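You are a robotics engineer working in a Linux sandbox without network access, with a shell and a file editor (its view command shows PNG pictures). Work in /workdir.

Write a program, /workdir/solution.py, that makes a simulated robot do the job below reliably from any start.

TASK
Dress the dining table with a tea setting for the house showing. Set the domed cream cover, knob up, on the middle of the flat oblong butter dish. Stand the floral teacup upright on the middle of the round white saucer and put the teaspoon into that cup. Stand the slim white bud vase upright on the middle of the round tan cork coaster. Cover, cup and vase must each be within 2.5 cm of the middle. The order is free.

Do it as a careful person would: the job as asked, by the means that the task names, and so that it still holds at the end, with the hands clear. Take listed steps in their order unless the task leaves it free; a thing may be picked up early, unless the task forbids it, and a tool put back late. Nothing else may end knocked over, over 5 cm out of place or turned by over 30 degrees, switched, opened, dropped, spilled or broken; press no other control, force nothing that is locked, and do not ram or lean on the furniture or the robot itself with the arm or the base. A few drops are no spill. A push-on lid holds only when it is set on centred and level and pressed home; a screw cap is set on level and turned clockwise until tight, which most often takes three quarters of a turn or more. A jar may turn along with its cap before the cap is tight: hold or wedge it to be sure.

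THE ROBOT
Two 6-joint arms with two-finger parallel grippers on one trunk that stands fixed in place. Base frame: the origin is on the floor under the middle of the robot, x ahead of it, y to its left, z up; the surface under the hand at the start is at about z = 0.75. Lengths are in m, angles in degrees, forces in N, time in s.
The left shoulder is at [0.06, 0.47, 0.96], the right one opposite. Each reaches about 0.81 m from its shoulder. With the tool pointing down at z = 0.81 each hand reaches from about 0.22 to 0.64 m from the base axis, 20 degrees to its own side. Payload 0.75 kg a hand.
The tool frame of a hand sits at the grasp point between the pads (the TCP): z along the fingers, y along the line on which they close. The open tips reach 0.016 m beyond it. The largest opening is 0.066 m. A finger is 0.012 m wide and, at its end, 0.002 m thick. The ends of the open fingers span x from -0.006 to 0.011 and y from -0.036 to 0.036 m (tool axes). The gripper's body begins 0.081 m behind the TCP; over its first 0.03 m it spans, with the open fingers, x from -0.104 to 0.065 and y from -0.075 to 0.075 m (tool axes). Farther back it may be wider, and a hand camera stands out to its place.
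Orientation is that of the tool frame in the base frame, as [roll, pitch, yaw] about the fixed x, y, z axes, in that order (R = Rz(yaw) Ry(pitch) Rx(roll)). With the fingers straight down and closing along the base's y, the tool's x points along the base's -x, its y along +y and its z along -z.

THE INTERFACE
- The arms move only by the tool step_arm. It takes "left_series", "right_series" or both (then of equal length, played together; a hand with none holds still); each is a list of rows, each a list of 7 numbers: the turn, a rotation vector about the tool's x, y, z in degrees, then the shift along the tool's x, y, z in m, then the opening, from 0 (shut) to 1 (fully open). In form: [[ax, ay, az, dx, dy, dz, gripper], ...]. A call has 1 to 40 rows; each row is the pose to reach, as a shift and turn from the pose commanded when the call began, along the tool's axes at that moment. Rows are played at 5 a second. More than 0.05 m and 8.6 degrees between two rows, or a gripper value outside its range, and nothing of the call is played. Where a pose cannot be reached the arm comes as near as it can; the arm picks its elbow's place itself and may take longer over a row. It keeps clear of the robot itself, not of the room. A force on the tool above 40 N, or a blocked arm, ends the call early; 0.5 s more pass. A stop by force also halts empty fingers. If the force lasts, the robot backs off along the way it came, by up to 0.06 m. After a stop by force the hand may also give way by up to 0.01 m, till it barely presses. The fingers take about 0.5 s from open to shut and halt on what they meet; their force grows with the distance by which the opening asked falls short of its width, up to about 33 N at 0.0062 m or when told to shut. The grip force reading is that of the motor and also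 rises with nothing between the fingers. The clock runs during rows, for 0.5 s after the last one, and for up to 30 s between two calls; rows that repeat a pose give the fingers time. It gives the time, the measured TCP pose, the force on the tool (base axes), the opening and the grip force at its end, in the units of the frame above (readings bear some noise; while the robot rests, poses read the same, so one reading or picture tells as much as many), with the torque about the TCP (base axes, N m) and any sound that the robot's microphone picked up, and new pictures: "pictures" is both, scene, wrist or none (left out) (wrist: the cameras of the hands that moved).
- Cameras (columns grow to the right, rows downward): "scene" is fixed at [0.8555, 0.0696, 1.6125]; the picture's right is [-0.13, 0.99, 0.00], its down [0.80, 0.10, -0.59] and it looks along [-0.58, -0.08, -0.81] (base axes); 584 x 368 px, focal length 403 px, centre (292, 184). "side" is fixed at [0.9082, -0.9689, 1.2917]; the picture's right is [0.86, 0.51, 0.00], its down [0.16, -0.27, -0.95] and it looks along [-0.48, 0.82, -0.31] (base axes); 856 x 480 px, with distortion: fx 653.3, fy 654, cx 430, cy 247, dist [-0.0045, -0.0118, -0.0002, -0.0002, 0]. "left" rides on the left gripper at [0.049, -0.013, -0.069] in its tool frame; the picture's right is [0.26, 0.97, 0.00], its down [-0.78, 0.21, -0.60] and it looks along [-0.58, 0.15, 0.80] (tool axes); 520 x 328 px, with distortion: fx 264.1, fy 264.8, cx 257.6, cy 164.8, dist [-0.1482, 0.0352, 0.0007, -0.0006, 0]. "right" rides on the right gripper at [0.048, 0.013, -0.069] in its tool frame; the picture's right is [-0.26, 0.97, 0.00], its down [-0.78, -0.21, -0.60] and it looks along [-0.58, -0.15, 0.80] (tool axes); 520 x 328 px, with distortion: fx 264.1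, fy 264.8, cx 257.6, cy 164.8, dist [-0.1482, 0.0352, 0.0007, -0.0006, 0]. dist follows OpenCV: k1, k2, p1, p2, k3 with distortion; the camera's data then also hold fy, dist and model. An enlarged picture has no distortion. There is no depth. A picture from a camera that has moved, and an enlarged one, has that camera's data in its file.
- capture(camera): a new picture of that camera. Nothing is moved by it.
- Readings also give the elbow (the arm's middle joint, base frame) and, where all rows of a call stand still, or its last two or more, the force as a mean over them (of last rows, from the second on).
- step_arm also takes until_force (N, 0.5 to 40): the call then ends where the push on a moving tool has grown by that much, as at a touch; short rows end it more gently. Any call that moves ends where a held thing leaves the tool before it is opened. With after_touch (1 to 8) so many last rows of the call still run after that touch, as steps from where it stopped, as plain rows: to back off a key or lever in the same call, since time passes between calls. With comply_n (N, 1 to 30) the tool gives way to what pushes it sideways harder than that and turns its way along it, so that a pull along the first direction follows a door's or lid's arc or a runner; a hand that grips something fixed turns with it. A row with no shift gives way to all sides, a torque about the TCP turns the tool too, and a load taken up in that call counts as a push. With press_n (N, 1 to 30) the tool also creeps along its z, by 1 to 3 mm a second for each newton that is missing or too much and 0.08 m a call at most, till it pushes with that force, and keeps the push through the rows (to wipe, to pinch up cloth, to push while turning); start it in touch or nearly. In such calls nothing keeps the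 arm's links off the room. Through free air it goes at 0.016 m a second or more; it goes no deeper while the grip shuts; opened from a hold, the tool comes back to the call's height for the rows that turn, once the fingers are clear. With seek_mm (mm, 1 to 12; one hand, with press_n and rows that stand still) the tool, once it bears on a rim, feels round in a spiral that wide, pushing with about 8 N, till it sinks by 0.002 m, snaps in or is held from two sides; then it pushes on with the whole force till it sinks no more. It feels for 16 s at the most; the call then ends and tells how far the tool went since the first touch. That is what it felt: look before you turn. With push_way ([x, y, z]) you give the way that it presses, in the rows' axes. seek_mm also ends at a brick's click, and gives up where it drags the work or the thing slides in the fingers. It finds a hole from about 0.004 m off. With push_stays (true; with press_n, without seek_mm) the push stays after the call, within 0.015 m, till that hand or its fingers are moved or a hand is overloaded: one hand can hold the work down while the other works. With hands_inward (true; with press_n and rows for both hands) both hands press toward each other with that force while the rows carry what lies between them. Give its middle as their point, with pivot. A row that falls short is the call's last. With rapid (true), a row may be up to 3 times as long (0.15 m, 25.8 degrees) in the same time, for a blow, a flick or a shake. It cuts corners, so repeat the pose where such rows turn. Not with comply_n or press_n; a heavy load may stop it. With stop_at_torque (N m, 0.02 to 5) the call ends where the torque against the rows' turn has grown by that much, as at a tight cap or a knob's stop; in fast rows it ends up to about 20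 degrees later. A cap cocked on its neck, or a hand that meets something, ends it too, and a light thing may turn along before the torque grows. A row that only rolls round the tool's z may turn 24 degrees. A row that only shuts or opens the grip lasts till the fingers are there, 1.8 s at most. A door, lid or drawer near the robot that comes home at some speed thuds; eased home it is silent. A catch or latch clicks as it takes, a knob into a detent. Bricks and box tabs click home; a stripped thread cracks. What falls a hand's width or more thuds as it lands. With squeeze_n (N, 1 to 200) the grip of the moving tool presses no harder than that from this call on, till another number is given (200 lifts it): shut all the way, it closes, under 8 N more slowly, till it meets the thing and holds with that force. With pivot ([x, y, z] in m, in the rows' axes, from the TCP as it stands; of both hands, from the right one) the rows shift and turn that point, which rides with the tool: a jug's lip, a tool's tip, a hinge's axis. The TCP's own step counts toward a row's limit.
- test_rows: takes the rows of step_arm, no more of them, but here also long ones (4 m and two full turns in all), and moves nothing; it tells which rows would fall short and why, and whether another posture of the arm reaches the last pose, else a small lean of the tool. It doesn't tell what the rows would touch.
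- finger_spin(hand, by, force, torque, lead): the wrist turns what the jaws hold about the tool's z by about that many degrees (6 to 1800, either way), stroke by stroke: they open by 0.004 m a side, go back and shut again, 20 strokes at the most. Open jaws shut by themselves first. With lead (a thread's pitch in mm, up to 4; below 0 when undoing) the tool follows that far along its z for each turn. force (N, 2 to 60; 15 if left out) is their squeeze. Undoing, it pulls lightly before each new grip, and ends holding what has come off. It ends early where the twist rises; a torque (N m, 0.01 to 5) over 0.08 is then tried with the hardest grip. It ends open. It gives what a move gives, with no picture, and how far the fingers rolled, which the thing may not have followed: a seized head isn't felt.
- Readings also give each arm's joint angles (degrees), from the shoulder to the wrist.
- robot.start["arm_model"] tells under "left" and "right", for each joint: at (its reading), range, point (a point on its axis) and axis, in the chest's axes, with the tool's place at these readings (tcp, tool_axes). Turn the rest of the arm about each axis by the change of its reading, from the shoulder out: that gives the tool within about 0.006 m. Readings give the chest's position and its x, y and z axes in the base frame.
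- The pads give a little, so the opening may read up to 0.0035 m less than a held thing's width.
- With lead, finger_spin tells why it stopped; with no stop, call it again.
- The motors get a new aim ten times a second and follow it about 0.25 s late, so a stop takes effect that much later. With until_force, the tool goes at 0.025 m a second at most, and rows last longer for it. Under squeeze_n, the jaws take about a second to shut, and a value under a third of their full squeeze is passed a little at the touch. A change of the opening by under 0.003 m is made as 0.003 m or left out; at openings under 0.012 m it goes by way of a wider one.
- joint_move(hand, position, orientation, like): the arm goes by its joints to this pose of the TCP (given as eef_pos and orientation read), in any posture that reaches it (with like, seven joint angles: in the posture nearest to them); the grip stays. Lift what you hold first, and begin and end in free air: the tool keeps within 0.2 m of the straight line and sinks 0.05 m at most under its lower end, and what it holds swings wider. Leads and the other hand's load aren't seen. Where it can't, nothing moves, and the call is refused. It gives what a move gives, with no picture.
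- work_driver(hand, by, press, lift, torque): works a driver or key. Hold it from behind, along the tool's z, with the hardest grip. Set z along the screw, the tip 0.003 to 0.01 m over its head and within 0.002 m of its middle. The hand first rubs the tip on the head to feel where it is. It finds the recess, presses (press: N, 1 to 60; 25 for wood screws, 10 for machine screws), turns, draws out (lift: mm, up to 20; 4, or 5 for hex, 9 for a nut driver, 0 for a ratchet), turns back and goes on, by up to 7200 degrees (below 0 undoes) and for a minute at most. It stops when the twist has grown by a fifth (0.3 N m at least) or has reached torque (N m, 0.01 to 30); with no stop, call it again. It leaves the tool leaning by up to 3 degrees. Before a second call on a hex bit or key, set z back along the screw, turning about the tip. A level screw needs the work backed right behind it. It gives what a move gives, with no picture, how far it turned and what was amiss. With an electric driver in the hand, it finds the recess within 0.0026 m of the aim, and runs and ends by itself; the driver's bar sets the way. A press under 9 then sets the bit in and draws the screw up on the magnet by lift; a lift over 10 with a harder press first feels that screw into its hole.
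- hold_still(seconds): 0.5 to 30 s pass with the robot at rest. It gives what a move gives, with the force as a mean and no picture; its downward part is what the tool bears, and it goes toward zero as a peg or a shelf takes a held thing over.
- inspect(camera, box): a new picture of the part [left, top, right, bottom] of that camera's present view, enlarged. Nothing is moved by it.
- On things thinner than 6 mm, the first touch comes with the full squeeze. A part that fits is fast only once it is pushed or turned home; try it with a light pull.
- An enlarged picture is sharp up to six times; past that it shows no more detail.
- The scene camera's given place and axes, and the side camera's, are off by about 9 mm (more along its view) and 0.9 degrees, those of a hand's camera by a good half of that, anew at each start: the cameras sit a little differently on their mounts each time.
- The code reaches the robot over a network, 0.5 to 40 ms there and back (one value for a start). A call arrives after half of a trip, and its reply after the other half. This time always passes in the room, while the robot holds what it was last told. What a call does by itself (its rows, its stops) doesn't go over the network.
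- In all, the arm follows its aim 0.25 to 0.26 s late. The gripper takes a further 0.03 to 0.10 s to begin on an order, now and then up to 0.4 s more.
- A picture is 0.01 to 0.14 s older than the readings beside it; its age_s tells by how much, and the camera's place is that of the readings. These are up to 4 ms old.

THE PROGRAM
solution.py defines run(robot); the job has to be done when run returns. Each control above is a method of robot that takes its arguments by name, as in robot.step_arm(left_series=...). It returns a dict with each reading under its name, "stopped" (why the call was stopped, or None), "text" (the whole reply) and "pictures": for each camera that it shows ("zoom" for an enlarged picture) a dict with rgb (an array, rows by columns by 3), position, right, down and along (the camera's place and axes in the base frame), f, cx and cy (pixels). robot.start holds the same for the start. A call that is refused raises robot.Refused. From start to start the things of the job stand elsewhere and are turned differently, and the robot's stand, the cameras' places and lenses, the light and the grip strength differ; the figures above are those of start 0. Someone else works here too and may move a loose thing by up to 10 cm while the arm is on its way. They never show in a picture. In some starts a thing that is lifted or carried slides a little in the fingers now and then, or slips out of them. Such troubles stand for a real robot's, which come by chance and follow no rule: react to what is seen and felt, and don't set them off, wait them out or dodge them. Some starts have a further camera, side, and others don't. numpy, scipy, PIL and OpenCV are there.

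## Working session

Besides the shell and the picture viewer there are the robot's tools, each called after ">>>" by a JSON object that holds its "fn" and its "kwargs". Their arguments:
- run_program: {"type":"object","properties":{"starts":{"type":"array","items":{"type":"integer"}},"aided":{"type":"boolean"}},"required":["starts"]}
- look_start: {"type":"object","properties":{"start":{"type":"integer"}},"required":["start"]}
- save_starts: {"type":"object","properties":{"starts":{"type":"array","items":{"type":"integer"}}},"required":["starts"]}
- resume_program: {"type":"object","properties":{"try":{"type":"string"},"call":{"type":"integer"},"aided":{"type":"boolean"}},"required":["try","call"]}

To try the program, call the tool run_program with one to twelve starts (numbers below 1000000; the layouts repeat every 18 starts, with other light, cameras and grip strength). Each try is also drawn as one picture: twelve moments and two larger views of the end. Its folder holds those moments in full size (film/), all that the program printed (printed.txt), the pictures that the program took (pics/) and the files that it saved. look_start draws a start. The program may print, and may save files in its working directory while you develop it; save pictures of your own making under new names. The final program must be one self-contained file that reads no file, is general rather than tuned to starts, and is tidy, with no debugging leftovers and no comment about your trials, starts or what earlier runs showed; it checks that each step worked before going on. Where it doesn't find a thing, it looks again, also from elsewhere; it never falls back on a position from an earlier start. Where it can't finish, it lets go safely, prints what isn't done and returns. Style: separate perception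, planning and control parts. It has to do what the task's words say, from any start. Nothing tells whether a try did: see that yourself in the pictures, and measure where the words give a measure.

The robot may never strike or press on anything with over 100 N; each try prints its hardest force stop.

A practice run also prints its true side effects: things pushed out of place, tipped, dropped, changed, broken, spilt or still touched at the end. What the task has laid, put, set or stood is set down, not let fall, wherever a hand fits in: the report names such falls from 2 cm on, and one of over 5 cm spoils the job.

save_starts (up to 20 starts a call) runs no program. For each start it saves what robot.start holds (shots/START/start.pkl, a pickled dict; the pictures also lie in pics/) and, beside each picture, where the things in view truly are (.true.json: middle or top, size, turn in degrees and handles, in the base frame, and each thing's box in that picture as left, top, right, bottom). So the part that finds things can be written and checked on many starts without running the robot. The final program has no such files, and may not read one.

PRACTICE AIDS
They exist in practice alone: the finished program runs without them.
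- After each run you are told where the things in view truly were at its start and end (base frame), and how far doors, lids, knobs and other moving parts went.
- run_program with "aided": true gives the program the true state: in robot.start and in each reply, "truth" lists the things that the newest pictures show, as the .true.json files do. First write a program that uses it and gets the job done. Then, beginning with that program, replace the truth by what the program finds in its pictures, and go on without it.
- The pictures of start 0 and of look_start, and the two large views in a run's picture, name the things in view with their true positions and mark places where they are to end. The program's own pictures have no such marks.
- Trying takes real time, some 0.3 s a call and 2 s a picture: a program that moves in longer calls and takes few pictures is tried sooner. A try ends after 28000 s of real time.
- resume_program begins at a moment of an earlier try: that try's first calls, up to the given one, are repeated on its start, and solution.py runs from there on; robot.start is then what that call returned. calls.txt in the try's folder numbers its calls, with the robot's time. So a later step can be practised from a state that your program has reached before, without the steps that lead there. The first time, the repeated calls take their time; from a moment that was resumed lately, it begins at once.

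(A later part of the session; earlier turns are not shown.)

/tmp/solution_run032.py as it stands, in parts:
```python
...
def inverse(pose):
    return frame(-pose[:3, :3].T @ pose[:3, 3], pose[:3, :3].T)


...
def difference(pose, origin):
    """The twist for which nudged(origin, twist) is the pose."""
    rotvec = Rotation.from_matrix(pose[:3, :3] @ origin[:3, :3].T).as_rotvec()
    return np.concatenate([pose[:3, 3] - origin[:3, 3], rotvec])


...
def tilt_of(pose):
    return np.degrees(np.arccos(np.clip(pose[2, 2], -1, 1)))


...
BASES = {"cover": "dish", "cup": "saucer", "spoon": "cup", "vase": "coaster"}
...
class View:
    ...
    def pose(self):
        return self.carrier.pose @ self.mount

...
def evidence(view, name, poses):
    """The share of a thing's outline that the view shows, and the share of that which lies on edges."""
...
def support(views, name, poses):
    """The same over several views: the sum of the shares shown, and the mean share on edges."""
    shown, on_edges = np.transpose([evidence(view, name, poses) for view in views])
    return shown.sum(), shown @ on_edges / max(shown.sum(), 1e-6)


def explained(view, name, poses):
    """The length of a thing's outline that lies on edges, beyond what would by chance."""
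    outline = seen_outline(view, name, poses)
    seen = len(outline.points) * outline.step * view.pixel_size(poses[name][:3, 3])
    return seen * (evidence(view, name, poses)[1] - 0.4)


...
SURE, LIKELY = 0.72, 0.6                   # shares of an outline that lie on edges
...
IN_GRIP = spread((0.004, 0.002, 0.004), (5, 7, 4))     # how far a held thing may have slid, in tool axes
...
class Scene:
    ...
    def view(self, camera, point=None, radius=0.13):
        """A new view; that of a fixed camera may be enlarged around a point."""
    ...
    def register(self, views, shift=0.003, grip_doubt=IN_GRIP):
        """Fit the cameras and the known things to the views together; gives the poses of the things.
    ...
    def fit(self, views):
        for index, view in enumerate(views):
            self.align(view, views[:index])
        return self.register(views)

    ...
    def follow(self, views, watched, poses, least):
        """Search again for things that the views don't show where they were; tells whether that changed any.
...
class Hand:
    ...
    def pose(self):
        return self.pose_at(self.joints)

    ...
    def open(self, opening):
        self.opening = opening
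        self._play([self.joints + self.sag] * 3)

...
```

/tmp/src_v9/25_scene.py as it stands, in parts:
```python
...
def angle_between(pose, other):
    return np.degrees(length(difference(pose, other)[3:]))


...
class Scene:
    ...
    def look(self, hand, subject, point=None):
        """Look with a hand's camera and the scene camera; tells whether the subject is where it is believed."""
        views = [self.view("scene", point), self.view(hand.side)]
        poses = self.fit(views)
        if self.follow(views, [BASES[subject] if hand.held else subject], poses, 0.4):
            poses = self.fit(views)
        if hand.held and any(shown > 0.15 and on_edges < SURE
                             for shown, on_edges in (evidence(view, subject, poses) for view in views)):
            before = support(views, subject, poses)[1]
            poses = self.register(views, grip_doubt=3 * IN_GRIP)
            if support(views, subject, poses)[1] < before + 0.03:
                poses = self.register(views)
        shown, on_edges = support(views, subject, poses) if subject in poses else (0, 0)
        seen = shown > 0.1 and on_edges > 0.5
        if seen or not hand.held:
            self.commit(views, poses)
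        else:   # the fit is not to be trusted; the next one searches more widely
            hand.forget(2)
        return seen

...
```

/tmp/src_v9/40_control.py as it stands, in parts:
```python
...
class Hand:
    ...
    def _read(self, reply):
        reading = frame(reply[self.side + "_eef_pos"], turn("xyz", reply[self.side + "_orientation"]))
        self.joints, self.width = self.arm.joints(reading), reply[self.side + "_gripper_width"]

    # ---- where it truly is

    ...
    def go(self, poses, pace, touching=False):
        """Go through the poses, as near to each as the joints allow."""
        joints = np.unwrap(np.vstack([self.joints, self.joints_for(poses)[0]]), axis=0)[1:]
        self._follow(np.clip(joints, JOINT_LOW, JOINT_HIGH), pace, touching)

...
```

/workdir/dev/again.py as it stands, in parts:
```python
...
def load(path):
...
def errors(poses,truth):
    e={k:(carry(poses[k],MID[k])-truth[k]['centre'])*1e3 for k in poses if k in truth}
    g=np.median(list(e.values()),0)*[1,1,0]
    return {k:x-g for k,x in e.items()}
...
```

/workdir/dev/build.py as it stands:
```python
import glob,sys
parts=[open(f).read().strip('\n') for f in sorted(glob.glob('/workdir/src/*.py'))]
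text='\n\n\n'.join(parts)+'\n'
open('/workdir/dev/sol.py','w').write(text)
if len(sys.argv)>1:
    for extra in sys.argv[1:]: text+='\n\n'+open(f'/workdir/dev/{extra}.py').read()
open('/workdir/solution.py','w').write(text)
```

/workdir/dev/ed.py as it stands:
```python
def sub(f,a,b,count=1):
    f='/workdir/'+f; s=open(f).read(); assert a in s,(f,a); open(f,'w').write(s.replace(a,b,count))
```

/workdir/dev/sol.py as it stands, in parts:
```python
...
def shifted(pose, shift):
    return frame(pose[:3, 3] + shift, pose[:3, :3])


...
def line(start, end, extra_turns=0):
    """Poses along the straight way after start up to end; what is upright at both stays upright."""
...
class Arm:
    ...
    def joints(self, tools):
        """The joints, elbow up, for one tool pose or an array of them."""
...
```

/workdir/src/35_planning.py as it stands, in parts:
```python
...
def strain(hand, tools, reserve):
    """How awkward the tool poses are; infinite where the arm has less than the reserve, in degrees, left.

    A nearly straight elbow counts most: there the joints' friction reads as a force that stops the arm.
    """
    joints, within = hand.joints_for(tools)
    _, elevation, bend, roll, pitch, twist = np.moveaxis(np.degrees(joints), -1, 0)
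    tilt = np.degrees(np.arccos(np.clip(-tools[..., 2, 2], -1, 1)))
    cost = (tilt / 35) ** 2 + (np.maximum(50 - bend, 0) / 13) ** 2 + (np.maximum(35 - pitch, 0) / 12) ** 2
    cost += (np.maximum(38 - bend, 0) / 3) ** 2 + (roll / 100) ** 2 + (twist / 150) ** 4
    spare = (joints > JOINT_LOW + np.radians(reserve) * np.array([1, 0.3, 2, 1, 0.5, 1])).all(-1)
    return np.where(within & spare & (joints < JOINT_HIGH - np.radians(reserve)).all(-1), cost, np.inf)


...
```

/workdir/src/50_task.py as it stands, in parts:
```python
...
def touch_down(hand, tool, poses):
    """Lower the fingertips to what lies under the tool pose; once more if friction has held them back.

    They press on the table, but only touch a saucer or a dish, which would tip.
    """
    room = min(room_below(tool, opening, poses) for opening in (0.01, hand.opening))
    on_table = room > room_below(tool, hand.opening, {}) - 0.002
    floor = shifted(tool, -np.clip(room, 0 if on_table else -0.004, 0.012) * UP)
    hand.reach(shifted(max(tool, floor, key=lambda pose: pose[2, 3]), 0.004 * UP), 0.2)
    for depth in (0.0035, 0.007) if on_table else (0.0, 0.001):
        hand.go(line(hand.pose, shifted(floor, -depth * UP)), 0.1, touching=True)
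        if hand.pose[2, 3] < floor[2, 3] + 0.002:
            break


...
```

>>> {"fn": "resume_program", "kwargs": {"try": "032_start204", "call": 235, "aided": true}}

```text
start 204: the program ran to its end; ended at 447 s after 5 calls; force stops 1, the hardest at 60 N; side effects: teaspoon is still touched; picture: runs/035_start204/film.png
truly, at the start (base frame, m): butter dish lid middle [0.619, 0.186, 0.787], turned 90.0 degrees; butter dish top [0.59, -0.097, 0.756], turned 90.0 degrees; floral teacup middle [0.45, 0.132, 0.783], turned 0.0 degrees; saucer top [0.432, -0.145, 0.755], turned -170.0 degrees; teaspoon middle [0.291, -0.179, 0.757], turned 96.0 degrees; bud vase middle [0.594, -0.241, 0.825], turned -5.0 degrees; coaster top [0.47, -0.366, 0.756], turned -157.0 degrees; gold-rimmed saucer middle [0.432, -0.145, 0.759], turned -170.0 degrees; coaster middle [0.47, -0.366, 0.753], turned -157.0 degrees; butter dish middle [0.59, -0.097, 0.758], turned 90.0 degrees
truly, at the end (base frame, m): butter dish lid middle [0.553, -0.008, 0.801], turned -51.0 degrees; butter dish top [0.59, -0.097, 0.756], turned 90.0 degrees; floral teacup middle [0.442, -0.148, 0.788], turned -33.0 degrees; saucer top [0.432, -0.145, 0.755], turned -170.0 degrees; teaspoon middle [0.311, -0.213, 0.757], turned 96.0 degrees; bud vase middle [0.594, -0.241, 0.825], turned -5.0 degrees; coaster top [0.47, -0.366, 0.756], turned -157.0 degrees; gold-rimmed saucer middle [0.432, -0.145, 0.759], turned -170.0 degrees; coaster middle [0.47, -0.366, 0.753], turned -157.0 degrees; butter dish middle [0.59, -0.097, 0.758], turned 90.0 degrees
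stopped stopped in row 2 (right hand): the force on the tool passed its limit at 60 N (the readings are from after the stop); the commanded pose is now the measured one
time 446.0
right_eef_pos [0.3065, -0.233, 0.7668]
right_orientation [-177.7, 1.6, -82.5]
right_ft_force [1.1, -0.3, 0.6]
right_ft_torque [0.16, -0.15, 0.02]
right_gripper_width 0.0165
right_grip_force 0.1
right_joint angles [43.9, 21.8, 0.0, 124.7, -0.2, 30.8, -53.3]
right_elbow [0.1799, -0.3539, 1.2171]
right joints allow a turn about the tool's z of [230.0, -120.0]
[2.4, 1.5, 1.0] [0.3062, -0.233, 0.7668]
[('teaspoon', [0.311, -0.213, 0.757], 16)]
```

>>> {"fn": "resume_program", "kwargs": {"try": "032_start204", "call": 213, "aided": true}}

```text
start 204: the program ran to its end; ended at 400 s after 5 calls; force stops 1, the hardest at 40 N; side effects: none; picture: runs/036_start204/film.png
truly, at the start (base frame, m): butter dish lid middle [0.619, 0.186, 0.787], turned 90.0 degrees; butter dish top [0.59, -0.097, 0.756], turned 90.0 degrees; floral teacup middle [0.45, 0.132, 0.783], turned 0.0 degrees; saucer top [0.432, -0.145, 0.755], turned -170.0 degrees; teaspoon middle [0.291, -0.179, 0.757], turned 96.0 degrees; bud vase middle [0.594, -0.241, 0.825], turned -5.0 degrees; coaster top [0.47, -0.366, 0.756], turned -157.0 degrees; gold-rimmed saucer middle [0.432, -0.145, 0.759], turned -170.0 degrees; coaster middle [0.47, -0.366, 0.753], turned -157.0 degrees; butter dish middle [0.59, -0.097, 0.758], turned 90.0 degrees
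truly, at the end (base frame, m): butter dish lid middle [0.553, -0.008, 0.801], turned -51.0 degrees; butter dish top [0.59, -0.097, 0.756], turned 90.0 degrees; floral teacup middle [0.442, -0.148, 0.788], turned -33.0 degrees; saucer top [0.432, -0.145, 0.755], turned -170.0 degrees; teaspoon middle [0.31, -0.214, 0.757], turned 99.0 degrees; bud vase middle [0.594, -0.241, 0.825], turned -5.0 degrees; coaster top [0.47, -0.366, 0.756], turned -157.0 degrees; gold-rimmed saucer middle [0.432, -0.145, 0.759], turned -170.0 degrees; coaster middle [0.47, -0.366, 0.753], turned -157.0 degrees; butter dish middle [0.59, -0.097, 0.758], turned 90.0 degrees
stopped stopped in row 7 (right hand): the force on the tool passed its limit at 40 N (the readings are from after the stop); the commanded pose is now the measured one
time 398.6
right_eef_pos [0.3159, -0.2579, 0.7634]
right_orientation [178.4, -29.0, 98.1]
right_ft_force [1.2, 0.5, 1.3]
right_ft_torque [0.07, 0.14, 0.13]
right_gripper_width 0.032
right_grip_force 0.1
right_joint angles [23.6, 22.6, 0.0, 134.3, 66.6, 30.0, 44.9]
right_elbow [0.2159, -0.4019, 1.2141]
right joints allow a turn about the tool's z of [130.0, -220.0]
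[-1.5, 0.3, -0.3] [0.3155, -0.2584, 0.7633]
[('teaspoon', [0.31, -0.214, 0.757], 0)]
```

>>> {"fn": "resume_program", "kwargs": {"try": "032_start204", "call": 212, "aided": true}}

```text
start 204: the program ran to its end; ended at 398 s after 5 calls; force stops 0; side effects: none; picture: runs/037_start204/film.png
truly, at the start (base frame, m): butter dish lid middle [0.619, 0.186, 0.787], turned 90.0 degrees; butter dish top [0.59, -0.097, 0.756], turned 90.0 degrees; floral teacup middle [0.45, 0.132, 0.783], turned 0.0 degrees; saucer top [0.432, -0.145, 0.755], turned -170.0 degrees; teaspoon middle [0.291, -0.179, 0.757], turned 96.0 degrees; bud vase middle [0.594, -0.241, 0.825], turned -5.0 degrees; coaster top [0.47, -0.366, 0.756], turned -157.0 degrees; gold-rimmed saucer middle [0.432, -0.145, 0.759], turned -170.0 degrees; coaster middle [0.47, -0.366, 0.753], turned -157.0 degrees; butter dish middle [0.59, -0.097, 0.758], turned 90.0 degrees
truly, at the end (base frame, m): butter dish lid middle [0.553, -0.008, 0.801], turned -51.0 degrees; butter dish top [0.59, -0.097, 0.756], turned 90.0 degrees; floral teacup middle [0.442, -0.148, 0.788], turned -33.0 degrees; saucer top [0.432, -0.145, 0.755], turned -170.0 degrees; teaspoon middle [0.31, -0.214, 0.757], turned 99.0 degrees; bud vase middle [0.594, -0.241, 0.825], turned -5.0 degrees; coaster top [0.47, -0.366, 0.756], turned -157.0 degrees; gold-rimmed saucer middle [0.432, -0.145, 0.759], turned -170.0 degrees; coaster middle [0.47, -0.366, 0.753], turned -157.0 degrees; butter dish middle [0.59, -0.097, 0.758], turned 90.0 degrees
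stopped None
time 396.7
right_eef_pos [0.3143, -0.2587, 0.7639]
right_orientation [179.2, -28.0, 97.1]
right_ft_force [1.0, -0.4, -2.3]
right_ft_torque [0.11, 0.09, -0.04]
right_gripper_width 0.032
right_grip_force 0.1
right_joint angles [24.1, 22.2, 0.0, 134.3, 64.3, 29.7, 48.3]
right_elbow [0.2139, -0.4009, 1.2151]
right joints allow a turn about the tool's z of [120.0, -220.0]
[1.3, 1.0, -3.8] [0.3141, -0.2589, 0.7638]
[('teaspoon', [0.31, -0.214, 0.757], 0)]
```

```bash
cd /workdir && cat > solution.py <<'EOF'
import numpy as np
from scipy.spatial.transform import Rotation
def run(robot):
    s=robot.start
    R=Rotation.from_euler('xyz',s['right_orientation'],degrees=True).as_matrix()
    def rows(total,n,g): return [[0,0,0,*(R.T@[0,0,-total*min(i+1,n)/n]),g] for i in range(n+2)]
    def show(r): print(r['time'],r['stopped'],r['right_eef_pos'],r['right_ft_force'],r['right_gripper_width'],'|',r['text'][:260].replace('\n',' / '))
    show(robot.step_arm(right_series=rows(0.010,6,0.032/0.066),until_force=12))
    show(robot.step_arm(right_series=rows(0.010,6,0.032/0.066),until_force=12))
    show(robot.step_arm(right_series=[[0,0,0,0,0,0,0]]*7,squeeze_n=30))
EOF
```

```text
(no output)
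```

>>> {"fn": "resume_program", "kwargs": {"try": "032_start204", "call": 212}}

```text
start 204: the program ran to its end; ended at 402 s after 3 calls; force stops 0; side effects: teaspoon is still touched; picture: runs/038_start204/film.png
truly, at the start (base frame, m): butter dish lid middle [0.619, 0.186, 0.787], turned 90.0 degrees; butter dish top [0.59, -0.097, 0.756], turned 90.0 degrees; floral teacup middle [0.45, 0.132, 0.783], turned 0.0 degrees; saucer top [0.432, -0.145, 0.755], turned -170.0 degrees; teaspoon middle [0.291, -0.179, 0.757], turned 96.0 degrees; bud vase middle [0.594, -0.241, 0.825], turned -5.0 degrees; coaster top [0.47, -0.366, 0.756], turned -157.0 degrees; gold-rimmed saucer middle [0.432, -0.145, 0.759], turned -170.0 degrees; coaster middle [0.47, -0.366, 0.753], turned -157.0 degrees; butter dish middle [0.59, -0.097, 0.758], turned 90.0 degrees
truly, at the end (base frame, m): butter dish lid middle [0.553, -0.008, 0.801], turned -51.0 degrees; butter dish top [0.59, -0.097, 0.756], turned 90.0 degrees; floral teacup middle [0.442, -0.148, 0.788], turned -33.0 degrees; saucer top [0.432, -0.145, 0.755], turned -170.0 degrees; teaspoon middle [0.31, -0.214, 0.757], turned 98.0 degrees; bud vase middle [0.594, -0.241, 0.825], turned -5.0 degrees; coaster top [0.47, -0.366, 0.756], turned -157.0 degrees; gold-rimmed saucer middle [0.432, -0.145, 0.759], turned -170.0 degrees; coaster middle [0.47, -0.366, 0.753], turned -157.0 degrees; butter dish middle [0.59, -0.097, 0.758], turned 90.0 degrees
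398.3 stopped in row 5 (right hand): the force on the tool changed by as much as was asked; the commanded pose now lies on the row's line, as far along as the tool got [0.3153, -0.2576, 0.7634] [-2.6, 0.4, -0.9] 0.0322 | time: 398.3 / left_eef_pos: [0.2963, 0.457, 1.0934] / left_orientation: [176.6, 6.2, 107.5] / left_ft_force: [-0.5, 0.4, -0.1] / left_ft_torque: [0.01, 0.05, 0.01] / left_gripper_width: 0.0659 / left_grip_force: 0.1 / left_joint angles: [-1.0, -26.2, 0.0, 109.3, 4.9, 91.9, 
399.7 stopped in row 4 (right hand): the force on the tool changed by as much as was asked; the commanded pose now lies on the row's line, as far along as the tool got [0.3158, -0.2572, 0.7634] [-1.0, -0.3, -0.9] 0.0317 | time: 399.7 / left_eef_pos: [0.2963, 0.457, 1.0934] / left_orientation: [176.6, 6.2, 107.5] / left_ft_force: [0.6, -0.2, 0.0] / left_ft_torque: [0.01, 0.0, 0.0] / left_gripper_width: 0.0659 / left_grip_force: 0.1 / left_joint angles: [-1.0, -26.2, 0.0, 109.3, 4.9, 91.9, -72
401.8 None [0.3152, -0.2572, 0.7635] [1.1, -0.9, 0.4] 0.0067 | time: 401.8 / left_eef_pos: [0.2963, 0.457, 1.0934] / left_orientation: [176.6, 6.2, 107.5] / left_ft_force: [-0.4, 0.1, 0.3] / left_mean force: [0.01, 0.16, -0.08] / left_ft_torque: [-0.03, 0.0, 0.03] / left_gripper_width: 0.0659 / left_grip_force: 0.0 / left_joint angles: [
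```

```bash
cd /workdir && export OMP_NUM_THREADS=1 && python3 dev/build.py && cmp solution.py /tmp/solution_run032.py && echo restored; cat > dev/t_held.py <<'EOF'
"""Held-thing fits over recorded looks: narrow against wide fit, with truth."""
from again import *
import sys,multiprocessing as mp
def one(path):
    try:
        sc,d,args=load(path)
        if d['kind']!='look' or not args[0].held or args[0].held not in d['truth']: return None
        hand,name=args[0],args[0].held
        views=[sc.view('scene',args[2] if len(args)>2 else None),sc.view(hand.side)]
        prior=hand.pose@hand.grip; g0=hand.grip
        poses=sc.fit(views)
        if sc.follow(views,[BASES[name]],poses,0.4): poses=sc.fit(views)
        out=dict(path=path,name=name)
        def rec(p):
            return dict(ev=[evidence(v,name,p) for v in views],sup=support(views,name,p),ex=[explained(v,name,p) for v in views],
                        err=errors(p,d['truth'])[name],tilt=tilt_of(p[name]),dg=difference(inverse(views[1].carrier.pose)@p[name],g0))
        out['narrow']=rec(poses); out['true_tilt']=d['truth'][name].get('tilt',0)
        out['prior']=dict(err=errors({**poses,name:views[1].carrier.pose@g0},d['truth'])[name],tilt=tilt_of(views[1].carrier.pose@g0))
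        if any(s>0.15 and e<SURE for s,e in out['narrow']['ev']):
            out['wide']=rec(sc.register(views,grip_doubt=3*IN_GRIP))
        return out
    except Exception as e: return None
if __name__=='__main__':
    paths=sorted(p for r in sys.argv[1:] for p in glob.glob(f'../runs/{r}_start*/state*.pkl'))
    with mp.Pool(2) as pool: res=[r for r in pool.map(one,paths,8) if r]
    pickle.dump(res,open('/tmp/held.pkl','wb')); print(len(paths),len(res))
EOF
cd dev && time timeout 560 python3 t_held.py 033 028
```

```text
restored
662 232
real	1m21.414s
user	2m34.877s
sys	0m2.074s
```

```bash
cd /workdir && export OMP_NUM_THREADS=1 && python3 - <<'EOF'
import sys; sys.path.insert(0,'dev')
from ed import sub
sub('src/40_control.py', '''        self.joints, self.width = self.arm.joints(reading), reply[self.side + "_gripper_width"]
''', '''        self.joints, self.width = self.arm.joints(reading), reply[self.side + "_gripper_width"]
        self.upward_force = reply[self.side + "_ft_force"][2]
''')
sub('src/50_task.py', '''    """Lower the fingertips to what lies under the tool pose; once more if friction has held them back.

    They press on the table, but only touch a saucer or a dish, which would tip.
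''', '''    """Lower the fingertips in steps to what lies under the tool pose, till they feel it or should be on it.

    They press a little on the table, but only touch a saucer or a dish, which would tip.
''')
sub('src/50_task.py', '''    for depth in (0.0035, 0.007) if on_table else (0.0, 0.001):
        hand.go(line(hand.pose, shifted(floor, -depth * UP)), 0.1, touching=True)
        if hand.pose[2, 3] < floor[2, 3] + 0.002:
            break
''', '''    for depth in (0.0, 0.0035, 0.007) if on_table else (0.0, 0.001):
        hand.go(line(hand.pose, shifted(floor, -depth * UP)), 0.1, touching=True)
        down = hand.pose[2, 3] < floor[2, 3] + 0.002
        if hand.upward_force > 8 or (down and (depth > 0 or not on_table)):
            break
    hand.open(hand.opening)   # eases the push, which would jam the fingers as they shut
''')
sub('src/35_planning.py', "    _, elevation, bend, roll, pitch, twist = np.moveaxis(np.degrees(joints), -1, 0)", "    bend, roll, pitch, twist = np.moveaxis(np.degrees(joints[..., 2:]), -1, 0)")
EOF
cd dev && timeout 500 python3 t_held.py 033 028 031 030 029 && python3 - <<'EOF'
import pickle,numpy as np
np.set_printoptions(suppress=True,precision=1,linewidth=220)
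res=pickle.load(open('/tmp/held.pkl','rb'))
L=np.linalg.norm
for name in ('spoon','cup','cover','vase'):
    rs=[r for r in res if r['name']==name]
    def chosen(r):
        return r['wide'] if 'wide' in r and r['wide']['sup'][1]>=r['narrow']['sup'][1]+0.03 else r['narrow']
    print(name,len(rs),'wide tried',sum('wide' in r for r in rs),'taken',sum(chosen(r) is r.get('wide') for r in rs))
    for k,f in (('prior',lambda r:r['prior']),('narrow',lambda r:r['narrow']),('chosen',chosen)):
        e=np.array([L(f(r)['err']) for r in rs]); print('  ',k,np.percentile(e,[50,90,97,100]))
    for r in rs:
        c=chosen(r)
        if c is r.get('wide') or L(c['err'])>8:
            s=lambda x:f"e{L(x['err']):.0f} t{x['tilt']:.0f}"+(f" sup{x['sup'][1]:.2f} ev"+'/'.join(f'{a:.1f}:{b:.2f}' for a,b in x['ev'])+f" ex{sum(x['ex'])*1e3:.0f} d{np.degrees(L(x['dg'][3:])):.0f}" if 'sup' in x else '')
            print('    ',r['path'][8:-4],'T',r['true_tilt'],'| P',s(r['prior']),'| N',s(r['narrow']),'| W',s(r['wide']) if 'wide' in r else '', '*' if c is r.get('wide') else '')
EOF
```

```text
1802 574
spoon 151 wide tried 62 taken 13
   prior [ 2.7  7.7 19.2 25.9]
   narrow [ 2.9  7.6 17.7 23.8]
   chosen [ 2.9  7.6 18.6 24. ]
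     028_start166/state26 T 46 | P e2 t45 | N e2 t46 sup0.78 ev0.7:0.71/0.4:0.90 ex103 d2 | W e2 t47 sup0.82 ev0.6:0.73/0.4:0.96 ex114 d7 *
     028_start170/state32 T 1 | P e12 t1 | N e11 t1 sup0.94 ev0.0:0.00/0.2:0.94 ex52 d2 | W  
     029_start0/state27 T 50 | P e4 t47 | N e4 t48 sup0.70 ev0.4:0.61/0.2:0.90 ex59 d3 | W e6 t52 sup0.80 ev0.4:0.75/0.2:0.92 ex83 d11 *
     029_start0/state28 T 42 | P e6 t44 | N e4 t49 sup0.79 ev0.3:0.64/0.2:1.00 ex62 d5 | W e5 t49 sup0.86 ev0.2:0.76/0.2:0.99 ex68 d7 *
     029_start16/state21 T 0 | P e2 t0 | N e2 t4 sup0.74 ev0.7:0.61/0.5:0.90 ex114 d4 | W e2 t13 sup0.78 ev0.6:0.63/0.5:0.97 ex117 d13 *
     029_start9/state35 T 34 | P e7 t44 | N e13 t45 sup0.62 ev0.8:0.51/0.2:0.98 ex70 d2 | W e11 t46 sup0.61 ev0.7:0.49/0.3:0.99 ex68 d4 
     029_start9/state36 T 35 | P e12 t47 | N e18 t52 sup0.65 ev0.6:0.52/0.3:0.92 ex68 d6 | W e18 t53 sup0.65 ev0.6:0.52/0.3:0.90 ex67 d8 
     030_start11/state26 T 0 | P e0 t0 | N e1 t2 sup0.80 ev0.8:0.72/0.5:0.92 ex147 d3 | W e1 t3 sup0.86 ev0.7:0.78/0.5:0.97 ex168 d3 *
     030_start17/state31 T 14 | P e13 t0 | N e9 t6 sup0.86 ev0.3:0.85/0.3:0.87 ex92 d6 | W  
     030_start17/state52 T 13 | P e5 t1 | N e5 t2 sup0.82 ev0.2:0.71/0.2:0.93 ex78 d2 | W e3 t8 sup0.92 ev0.0:0.00/0.3:0.92 ex51 d9 *
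     030_start17/state54 T 48 | P e3 t47 | N e6 t53 sup0.68 ev0.6:0.56/0.3:0.94 ex81 d6 | W e3 t47 sup0.84 ev0.6:0.79/0.3:0.96 ex113 d6 *
     030_start23/state37 T 0 | P e1 t1 | N e3 t3 sup0.70 ev0.6:0.50/0.5:0.92 ex82 d4 | W e4 t7 sup0.74 ev0.6:0.57/0.5:0.93 ex99 d8 *
     030_start8/state70 T 96 | P e20 t167 | N e21 t168 sup0.48 ev0.0:0.00/0.1:0.48 ex5 d2 | W  
     030_start8/state71 T 96 | P e18 t168 | N e19 t168 sup0.50 ev0.0:0.00/0.1:0.50 ex6 d2 | W  
     030_start8/state92 T 86 | P e12 t175 | N e13 t175 sup0.64 ev0.2:0.69/0.2:0.58 ex28 d3 | W e29 t153 sup0.63 ev0.2:0.71/0.3:0.57 ex30 d29 
     030_start8/state94 T 97 | P e10 t135 | N e11 t132 sup0.61 ev0.7:0.63/0.2:0.52 ex46 d3 | W e11 t132 sup0.59 ev0.7:0.61/0.2:0.50 ex42 d7 
     031_start5/state34 T 1 | P e1 t1 | N e3 t4 sup0.66 ev0.7:0.52/0.5:0.86 ex84 d4 | W e3 t11 sup0.71 ev0.7:0.60/0.5:0.87 ex99 d12 *
     031_start8/state66 T 13 | P e4 t175 | N e4 t170 sup0.72 ev0.7:0.70/1.0:0.73 ex130 d8 | W e6 t164 sup0.76 ev0.7:0.78/1.0:0.75 ex152 d15 *
     033_start200/state34 T 45 | P e2 t46 | N e6 t51 sup0.69 ev0.4:0.54/0.2:0.99 ex58 d5 | W e7 t52 sup0.74 ev0.4:0.60/0.2:0.99 ex64 d7 *
     033_start207/state21 T 1 | P e3 t1 | N e6 t4 sup0.67 ev0.2:0.38/0.3:0.95 ex55 d4 | W e24 t22 sup0.82 ev0.2:0.58/0.3:0.97 ex76 d22 *
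     033_start207/state22 T 24 | P e24 t46 | N e19 t43 sup0.56 ev0.8:0.41/0.3:0.96 ex61 d4 | W e21 t43 sup0.59 ev0.9:0.47/0.3:0.96 ex71 d9 *
     033_start207/state23 T 35 | P e22 t51 | N e24 t54 sup0.50 ev0.7:0.27/0.3:0.99 ex55 d4 | W e27 t57 sup0.50 ev0.8:0.30/0.4:0.91 ex52 d6 
     033_start207/state24 T 25 | P e26 t46 | N e18 t44 sup0.82 ev0.6:0.76/0.3:0.94 ex122 d2 | W  
     033_start207/state25 T 18 | P e20 t44 | N e10 t37 sup0.80 ev0.5:0.78/0.3:0.84 ex106 d7 | W  
     033_start211/state25 T 48 | P e8 t45 | N e13 t45 sup0.83 ev0.5:0.77/0.5:0.88 ex122 d2 | W  
     033_start211/state26 T 48 | P e9 t45 | N e11 t47 sup0.84 ev0.3:0.74/0.5:0.91 ex110 d3 | W  
cup 161 wide tried 8 taken 1
   prior [ 2.1  4.7  6.1 13.8]
   narrow [1.6 3.1 4.8 8.7]
   chosen [1.6 3.1 4.8 8.7]
     030_start16/state22 T 5 | P e11 t2 | N e9 t4 sup0.67 ev1.0:0.91/0.9:0.41 ex281 d5 | W e6 t4 sup0.70 ev1.0:0.92/0.9:0.46 ex316 d5 
     030_start3/state13 T 4 | P e3 t1 | N e1 t3 sup0.82 ev0.5:0.70/0.5:0.93 ex280 d3 | W e1 t3 sup0.86 ev0.5:0.79/0.5:0.92 ex305 d4 *
cover 151 wide tried 17 taken 2
   prior [2.1 4.4 5.7 9.2]
   narrow [2.1 4.2 5.8 7.8]
   chosen [2.  4.2 5.8 7.8]
     030_start5/state06 T 1 | P e4 t1 | N e3 t0 sup0.78 ev0.8:0.86/0.5:0.63 ex216 d1 | W e2 t0 sup0.81 ev0.8:0.87/0.5:0.72 ex243 d1 *
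     031_start5/state07 T 0 | P e2 t0 | N e3 t2 sup0.69 ev0.8:0.76/0.4:0.59 ex167 d3 | W e2 t0 sup0.81 ev0.8:0.88/0.5:0.69 ex236 d0 *
vase 111 wide tried 0 taken 0
   prior [ 1.5  3.2  4.5 25.1]
   narrow [1.5 2.9 4.3 6.2]
   chosen [1.5 2.9 4.3 6.2]
```

```bash
cd /workdir && export OMP_NUM_THREADS=1 && grep -n "upward_force" src/*.py | head -3 && python3 - <<'EOF'
import sys; sys.path.insert(0,'dev')
from ed import sub
sub('src/25_scene.py', '''            before = support(views, subject, poses)[1]
            poses = self.register(views, grip_doubt=3 * IN_GRIP)
            if support(views, subject, poses)[1] < before + 0.03:
                poses = self.register(views)
''', '''            former, before = poses[subject], support(views, subject, poses)[1]
            poses = self.register(views, grip_doubt=3 * IN_GRIP)   # a longer slide needs better evidence
            if support(views, subject, poses)[1] < before + 0.03 + 0.01 * angle_between(poses[subject], former):
                poses = self.register(views)
''')
EOF
python3 dev/build.py && cd dev && python3 again.py ../runs/033_start207/state21.pkl ../runs/030_start17/state54.pkl ../runs/029_start16/state21.pkl | cut -c1-330; cd .. && python3 dev/build.py x_debug x_force
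```

```text
src/40_control.py:38:        self.upward_force = reply[self.side + "_ft_force"][2]
src/50_task.py:53:        if hand.upward_force > 8 or (down and (depth > 0 or not on_table)):
../runs/033_start207/state21.pkl look ['right', 'spoon'] was True now True dis:86/- sau:96/- vas:91/- coa:95/96 cov:86/- cup:75/- spo:36/92 | spo[-3.   0.7 -5.1] t3/1 1.1s
../runs/030_start17/state54.pkl look ['right', 'spoon'] was True now True dis:-/- sau:91/- coa:-/- cov:-/- cup:85/97 vas:-/- spo:78/96 |  1.0s
../runs/029_start16/state21.pkl look ['left', 'spoon'] was True now True dis:94/- sau:95/99 vas:78/- coa:81/- cov:75/- cup:84/- spo:58/92 | spo[0.7 0.8 3.1] t3/0 1.1s
```

>>> {"fn": "run_program", "kwargs": {"starts": [204,207,212,213,214,215,216,217], "aided": true}}

```text
start 204: the program ran to its end; ended at 580 s after 321 calls; force stops 0; side effects: none; picture: runs/039_start204/film.png
truly, at the start (base frame, m): butter dish lid middle [0.619, 0.186, 0.787], turned 90.0 degrees; butter dish top [0.59, -0.097, 0.756], turned 90.0 degrees; floral teacup middle [0.45, 0.132, 0.783], turned 0.0 degrees; saucer top [0.432, -0.145, 0.755], turned -170.0 degrees; teaspoon middle [0.291, -0.179, 0.757], turned 96.0 degrees; bud vase middle [0.594, -0.241, 0.825], turned -5.0 degrees; coaster top [0.47, -0.366, 0.756], turned -157.0 degrees; gold-rimmed saucer middle [0.432, -0.145, 0.759], turned -170.0 degrees; coaster middle [0.47, -0.366, 0.753], turned -157.0 degrees; butter dish middle [0.59, -0.097, 0.758], turned 90.0 degrees
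truly, at the end (base frame, m): butter dish lid middle [0.591, -0.096, 0.794], turned 90.0 degrees; butter dish top [0.59, -0.097, 0.756], turned 90.0 degrees; floral teacup middle [0.431, -0.153, 0.788], turned -105.0 degrees; saucer top [0.432, -0.145, 0.755], turned -170.0 degrees; teaspoon middle [0.441, -0.17, 0.811], turned 104.0 degrees; bud vase middle [0.47, -0.367, 0.831], turned -13.0 degrees; coaster top [0.47, -0.366, 0.756], turned -157.0 degrees; coaster middle [0.47, -0.366, 0.753], turned -157.0 degrees
the left arm did not finish a move: stopped in row 15 (left hand): the held thing left the tool; the commanded pose is now the measured one
the cover has slipped from the fingers
the right arm did not finish a move: stopped in row 7 (right hand): the held thing left the tool; the commanded pose is now the measured one
the cover has slipped from the fingers
the table has changed on the way with the vase
done: set the cover on the butter dish
done: stand the cup on the saucer
done: put the spoon into the cup
done: stand the vase on the coaster
end: cover 1 cup 6 spoon 20 vase 1
looks 61 cpu 124

start 207: the program ran to its end; ended at 303 s after 178 calls; force stops 1, the hardest at 40 N; side effects: none; picture: runs/039_start207/film.png
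truly, at the start (base frame, m): butter dish lid middle [0.705, 0.13, 0.787], turned 90.0 degrees; butter dish top [0.59, -0.042, 0.756], turned 90.0 degrees; floral teacup middle [0.428, 0.163, 0.783], turned 0.0 degrees; saucer top [0.44, -0.012, 0.755], turned 0.0 degrees; teaspoon middle [0.321, -0.168, 0.757], turned 109.0 degrees; bud vase middle [0.587, -0.192, 0.825], turned 31.0 degrees; coaster top [0.444, -0.235, 0.756], turned 34.0 degrees; gold-rimmed saucer middle [0.44, -0.012, 0.759], turned 0.0 degrees; coaster middle [0.444, -0.235, 0.753], turned 34.0 degrees; butter dish middle [0.59, -0.042, 0.758], turned 90.0 degrees
truly, at the end (base frame, m): butter dish lid middle [0.593, -0.044, 0.794], turned 90.0 degrees; butter dish top [0.59, -0.042, 0.756], turned 90.0 degrees; floral teacup middle [0.452, -0.013, 0.788], turned 0.0 degrees; saucer top [0.44, -0.012, 0.755], turned 0.0 degrees; teaspoon middle [0.466, 0.002, 0.812], turned -152.0 degrees; bud vase middle [0.443, -0.236, 0.831], turned 29.0 degrees; coaster top [0.444, -0.235, 0.756], turned 34.0 degrees; coaster middle [0.444, -0.235, 0.753], turned 34.0 degrees
the left arm did not finish a move: stopped in row 3 (left hand): the force on the tool passed its limit at 40 N (the readings are from after the stop); the commanded pose is now the measured one
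done: set the cover on the butter dish
done: stand the cup on the saucer
done: put the spoon into the cup
done: stand the vase on the coaster
end: cover 4 cup 3 spoon 21 vase 1
looks 34 cpu 80

start 212: the program ran to its end; ended at 267 s after 155 calls; force stops 0; side effects: none; picture: runs/039_start212/film.png
truly, at the start (base frame, m): butter dish lid middle [0.586, 0.293, 0.787], turned 90.0 degrees; butter dish top [0.562, 0.066, 0.756], turned -170.0 degrees; floral teacup middle [0.316, 0.194, 0.783], turned 0.0 degrees; saucer top [0.351, 0.06, 0.755], turned 0.0 degrees; teaspoon middle [0.331, -0.05, 0.757], turned 0.0 degrees; bud vase middle [0.544, -0.121, 0.825], turned -72.0 degrees; coaster top [0.389, -0.206, 0.756], turned 128.0 degrees; gold-rimmed saucer middle [0.351, 0.06, 0.759], turned 0.0 degrees; butter dish middle [0.562, 0.066, 0.758], turned -170.0 degrees; coaster middle [0.389, -0.206, 0.753], turned 128.0 degrees
truly, at the end (base frame, m): butter dish lid middle [0.561, 0.064, 0.794], turned 10.0 degrees; butter dish top [0.562, 0.066, 0.756], turned -170.0 degrees; floral teacup middle [0.361, 0.061, 0.788], turned -5.0 degrees; saucer top [0.351, 0.06, 0.755], turned 0.0 degrees; teaspoon middle [0.317, 0.066, 0.81], turned -9.0 degrees; bud vase middle [0.387, -0.206, 0.831], turned -75.0 degrees; coaster top [0.389, -0.206, 0.756], turned 128.0 degrees; coaster middle [0.389, -0.206, 0.753], turned 128.0 degrees
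done: set the cover on the butter dish
done: stand the cup on the saucer
done: put the spoon into the cup
done: stand the vase on the coaster
end: cover 2 cup 5 spoon 44 vase 2
looks 33 cpu 76

start 213: the program ran to its end; ended at 279 s after 153 calls; force stops 0; side effects: none; picture: runs/039_start213/film.png
truly, at the start (base frame, m): butter dish lid middle [0.592, 0.312, 0.787], turned 90.0 degrees; butter dish top [0.609, -0.013, 0.756], turned 98.0 degrees; floral teacup middle [0.545, 0.172, 0.783], turned 0.0 degrees; saucer top [0.359, 0.133, 0.755], turned 98.0 degrees; teaspoon middle [0.384, -0.019, 0.757], turned -23.0 degrees; bud vase middle [0.596, -0.276, 0.825], turned 33.0 degrees; coaster top [0.424, -0.291, 0.756], turned 165.0 degrees; coaster middle [0.424, -0.291, 0.753], turned 165.0 degrees; gold-rimmed saucer middle [0.359, 0.133, 0.759], turned 98.0 degrees
truly, at the end (base frame, m): butter dish lid middle [0.611, -0.014, 0.794], turned 98.0 degrees; butter dish top [0.609, -0.013, 0.756], turned 98.0 degrees; floral teacup middle [0.368, 0.131, 0.788], turned -2.0 degrees; saucer top [0.359, 0.133, 0.755], turned 98.0 degrees; teaspoon middle [0.325, 0.134, 0.81], turned -3.0 degrees; bud vase middle [0.423, -0.29, 0.831], turned 35.0 degrees; coaster top [0.424, -0.291, 0.756], turned 165.0 degrees; coaster middle [0.424, -0.291, 0.753], turned 165.0 degrees
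done: set the cover on the butter dish
done: stand the cup on the saucer
done: put the spoon into the cup
done: stand the vase on the coaster
end: cover 2 cup 6 spoon 43 vase 1
looks 33 cpu 90

start 214: the program ran to its end; ended at 290 s after 180 calls; force stops 0; side effects: none; picture: runs/039_start214/film.png
truly, at the start (base frame, m): butter dish lid middle [0.525, 0.286, 0.787], turned 90.0 degrees; butter dish top [0.532, 0.003, 0.756], turned 95.0 degrees; floral teacup middle [0.314, 0.343, 0.783], turned 0.0 degrees; saucer top [0.339, 0.06, 0.755], turned 0.0 degrees; teaspoon middle [0.319, -0.05, 0.757], turned 0.0 degrees; bud vase middle [0.496, -0.257, 0.825], turned -82.0 degrees; coaster top [0.347, -0.217, 0.756], turned 33.0 degrees; coaster middle [0.347, -0.217, 0.753], turned 33.0 degrees; gold-rimmed saucer middle [0.339, 0.06, 0.759], turned 0.0 degrees; butter dish middle [0.532, 0.003, 0.758], turned 95.0 degrees
truly, at the end (base frame, m): butter dish lid middle [0.533, 0.003, 0.794], turned 94.0 degrees; butter dish top [0.532, 0.003, 0.756], turned 95.0 degrees; floral teacup middle [0.35, 0.058, 0.788], turned -16.0 degrees; saucer top [0.339, 0.06, 0.755], turned 0.0 degrees; teaspoon middle [0.308, 0.068, 0.81], turned -13.0 degrees; bud vase middle [0.347, -0.218, 0.831], turned -80.0 degrees; coaster top [0.347, -0.217, 0.756], turned 33.0 degrees; coaster middle [0.347, -0.217, 0.753], turned 33.0 degrees
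the table has changed on the way to the cup
done: set the cover on the butter dish
done: stand the cup on the saucer
done: put the spoon into the cup
done: stand the vase on the coaster
end: cover 1 cup 3 spoon 43 vase 1
looks 36 cpu 86

start 215: the program ran to its end; ended at 277 s after 156 calls; force stops 0; side effects: none; picture: runs/039_start215/film.png
truly, at the start (base frame, m): butter dish lid middle [0.65, 0.246, 0.787], turned 90.0 degrees; butter dish top [0.59, -0.032, 0.756], turned 90.0 degrees; floral teacup middle [0.414, 0.224, 0.783], turned 0.0 degrees; saucer top [0.34, -0.072, 0.755], turned 8.0 degrees; teaspoon middle [0.46, -0.19, 0.757], turned -85.0 degrees; bud vase middle [0.687, -0.213, 0.825], turned -49.0 degrees; coaster top [0.331, -0.247, 0.756], turned 78.0 degrees; gold-rimmed saucer middle [0.34, -0.072, 0.759], turned 8.0 degrees; coaster middle [0.331, -0.247, 0.753], turned 78.0 degrees; butter dish middle [0.59, -0.032, 0.758], turned 90.0 degrees
truly, at the end (base frame, m): butter dish lid middle [0.592, -0.033, 0.794], turned 89.0 degrees; butter dish top [0.59, -0.032, 0.756], turned 90.0 degrees; floral teacup middle [0.352, -0.07, 0.788], turned 12.0 degrees; saucer top [0.34, -0.072, 0.755], turned 8.0 degrees; teaspoon middle [0.307, -0.067, 0.811], turned -19.0 degrees; bud vase middle [0.33, -0.247, 0.831], turned -78.0 degrees; coaster top [0.331, -0.247, 0.756], turned 78.0 degrees; coaster middle [0.331, -0.247, 0.753], turned 78.0 degrees
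done: set the cover on the butter dish
done: stand the cup on the saucer
done: put the spoon into the cup
done: stand the vase on the coaster
end: cover 2 cup 2 spoon 45 vase 1
looks 33 cpu 71

start 216: the program ran to its end; ended at 300 s after 180 calls; force stops 0; side effects: none; picture: runs/039_start216/film.png
truly, at the start (base frame, m): butter dish lid middle [0.555, 0.227, 0.787], turned 90.0 degrees; butter dish top [0.576, -0.008, 0.756], turned 94.0 degrees; floral teacup middle [0.325, 0.196, 0.783], turned 0.0 degrees; saucer top [0.39, 0.047, 0.755], turned 0.0 degrees; teaspoon middle [0.337, -0.064, 0.757], turned 5.0 degrees; bud vase middle [0.516, -0.227, 0.825], turned -13.0 degrees; coaster top [0.358, -0.203, 0.756], turned 74.0 degrees; gold-rimmed saucer middle [0.39, 0.047, 0.759], turned 0.0 degrees; coaster middle [0.358, -0.203, 0.753], turned 74.0 degrees; butter dish middle [0.576, -0.008, 0.758], turned 94.0 degrees
truly, at the end (base frame, m): butter dish lid middle [0.582, -0.005, 0.794], turned 94.0 degrees; butter dish top [0.576, -0.008, 0.756], turned 94.0 degrees; floral teacup middle [0.4, 0.047, 0.788], turned -1.0 degrees; saucer top [0.39, 0.047, 0.755], turned 0.0 degrees; teaspoon middle [0.359, 0.033, 0.81], turned 29.0 degrees; bud vase middle [0.358, -0.203, 0.831], turned -18.0 degrees; coaster top [0.358, -0.203, 0.756], turned 74.0 degrees; coaster middle [0.358, -0.203, 0.753], turned 74.0 degrees
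the table has changed on the way to the cover
done: set the cover on the butter dish
done: stand the cup on the saucer
done: put the spoon into the cup
done: stand the vase on the coaster
end: cover 7 cup 4 spoon 43 vase 0
looks 36 cpu 85

start 217: the program ran to its end; ended at 257 s after 147 calls; force stops 0; side effects: none; picture: runs/039_start217/film.png
truly, at the start (base frame, m): butter dish lid middle [0.578, 0.299, 0.787], turned 90.0 degrees; butter dish top [0.604, 0.076, 0.756], turned -116.0 degrees; floral teacup middle [0.357, 0.248, 0.783], turned 0.0 degrees; saucer top [0.418, 0.019, 0.755], turned 87.0 degrees; teaspoon middle [0.339, -0.118, 0.757], turned -178.0 degrees; bud vase middle [0.64, -0.25, 0.825], turned -116.0 degrees; coaster top [0.424, -0.21, 0.756], turned -107.0 degrees; coaster middle [0.424, -0.21, 0.753], turned -107.0 degrees; gold-rimmed saucer middle [0.418, 0.019, 0.759], turned 87.0 degrees; butter dish middle [0.604, 0.076, 0.758], turned -116.0 degrees
truly, at the end (base frame, m): butter dish lid middle [0.606, 0.078, 0.794], turned 65.0 degrees; butter dish top [0.604, 0.076, 0.756], turned -116.0 degrees; floral teacup middle [0.429, 0.014, 0.788], turned -4.0 degrees; saucer top [0.418, 0.019, 0.755], turned 87.0 degrees; teaspoon middle [0.445, 0.014, 0.81], turned 174.0 degrees; bud vase middle [0.423, -0.213, 0.831], turned -129.0 degrees; coaster top [0.424, -0.21, 0.756], turned -107.0 degrees; coaster middle [0.424, -0.21, 0.753], turned -107.0 degrees
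done: set the cover on the butter dish
done: stand the cup on the saucer
done: put the spoon into the cup
done: stand the vase on the coaster
end: cover 3 cup 5 spoon 16 vase 3
looks 33 cpu 74
```

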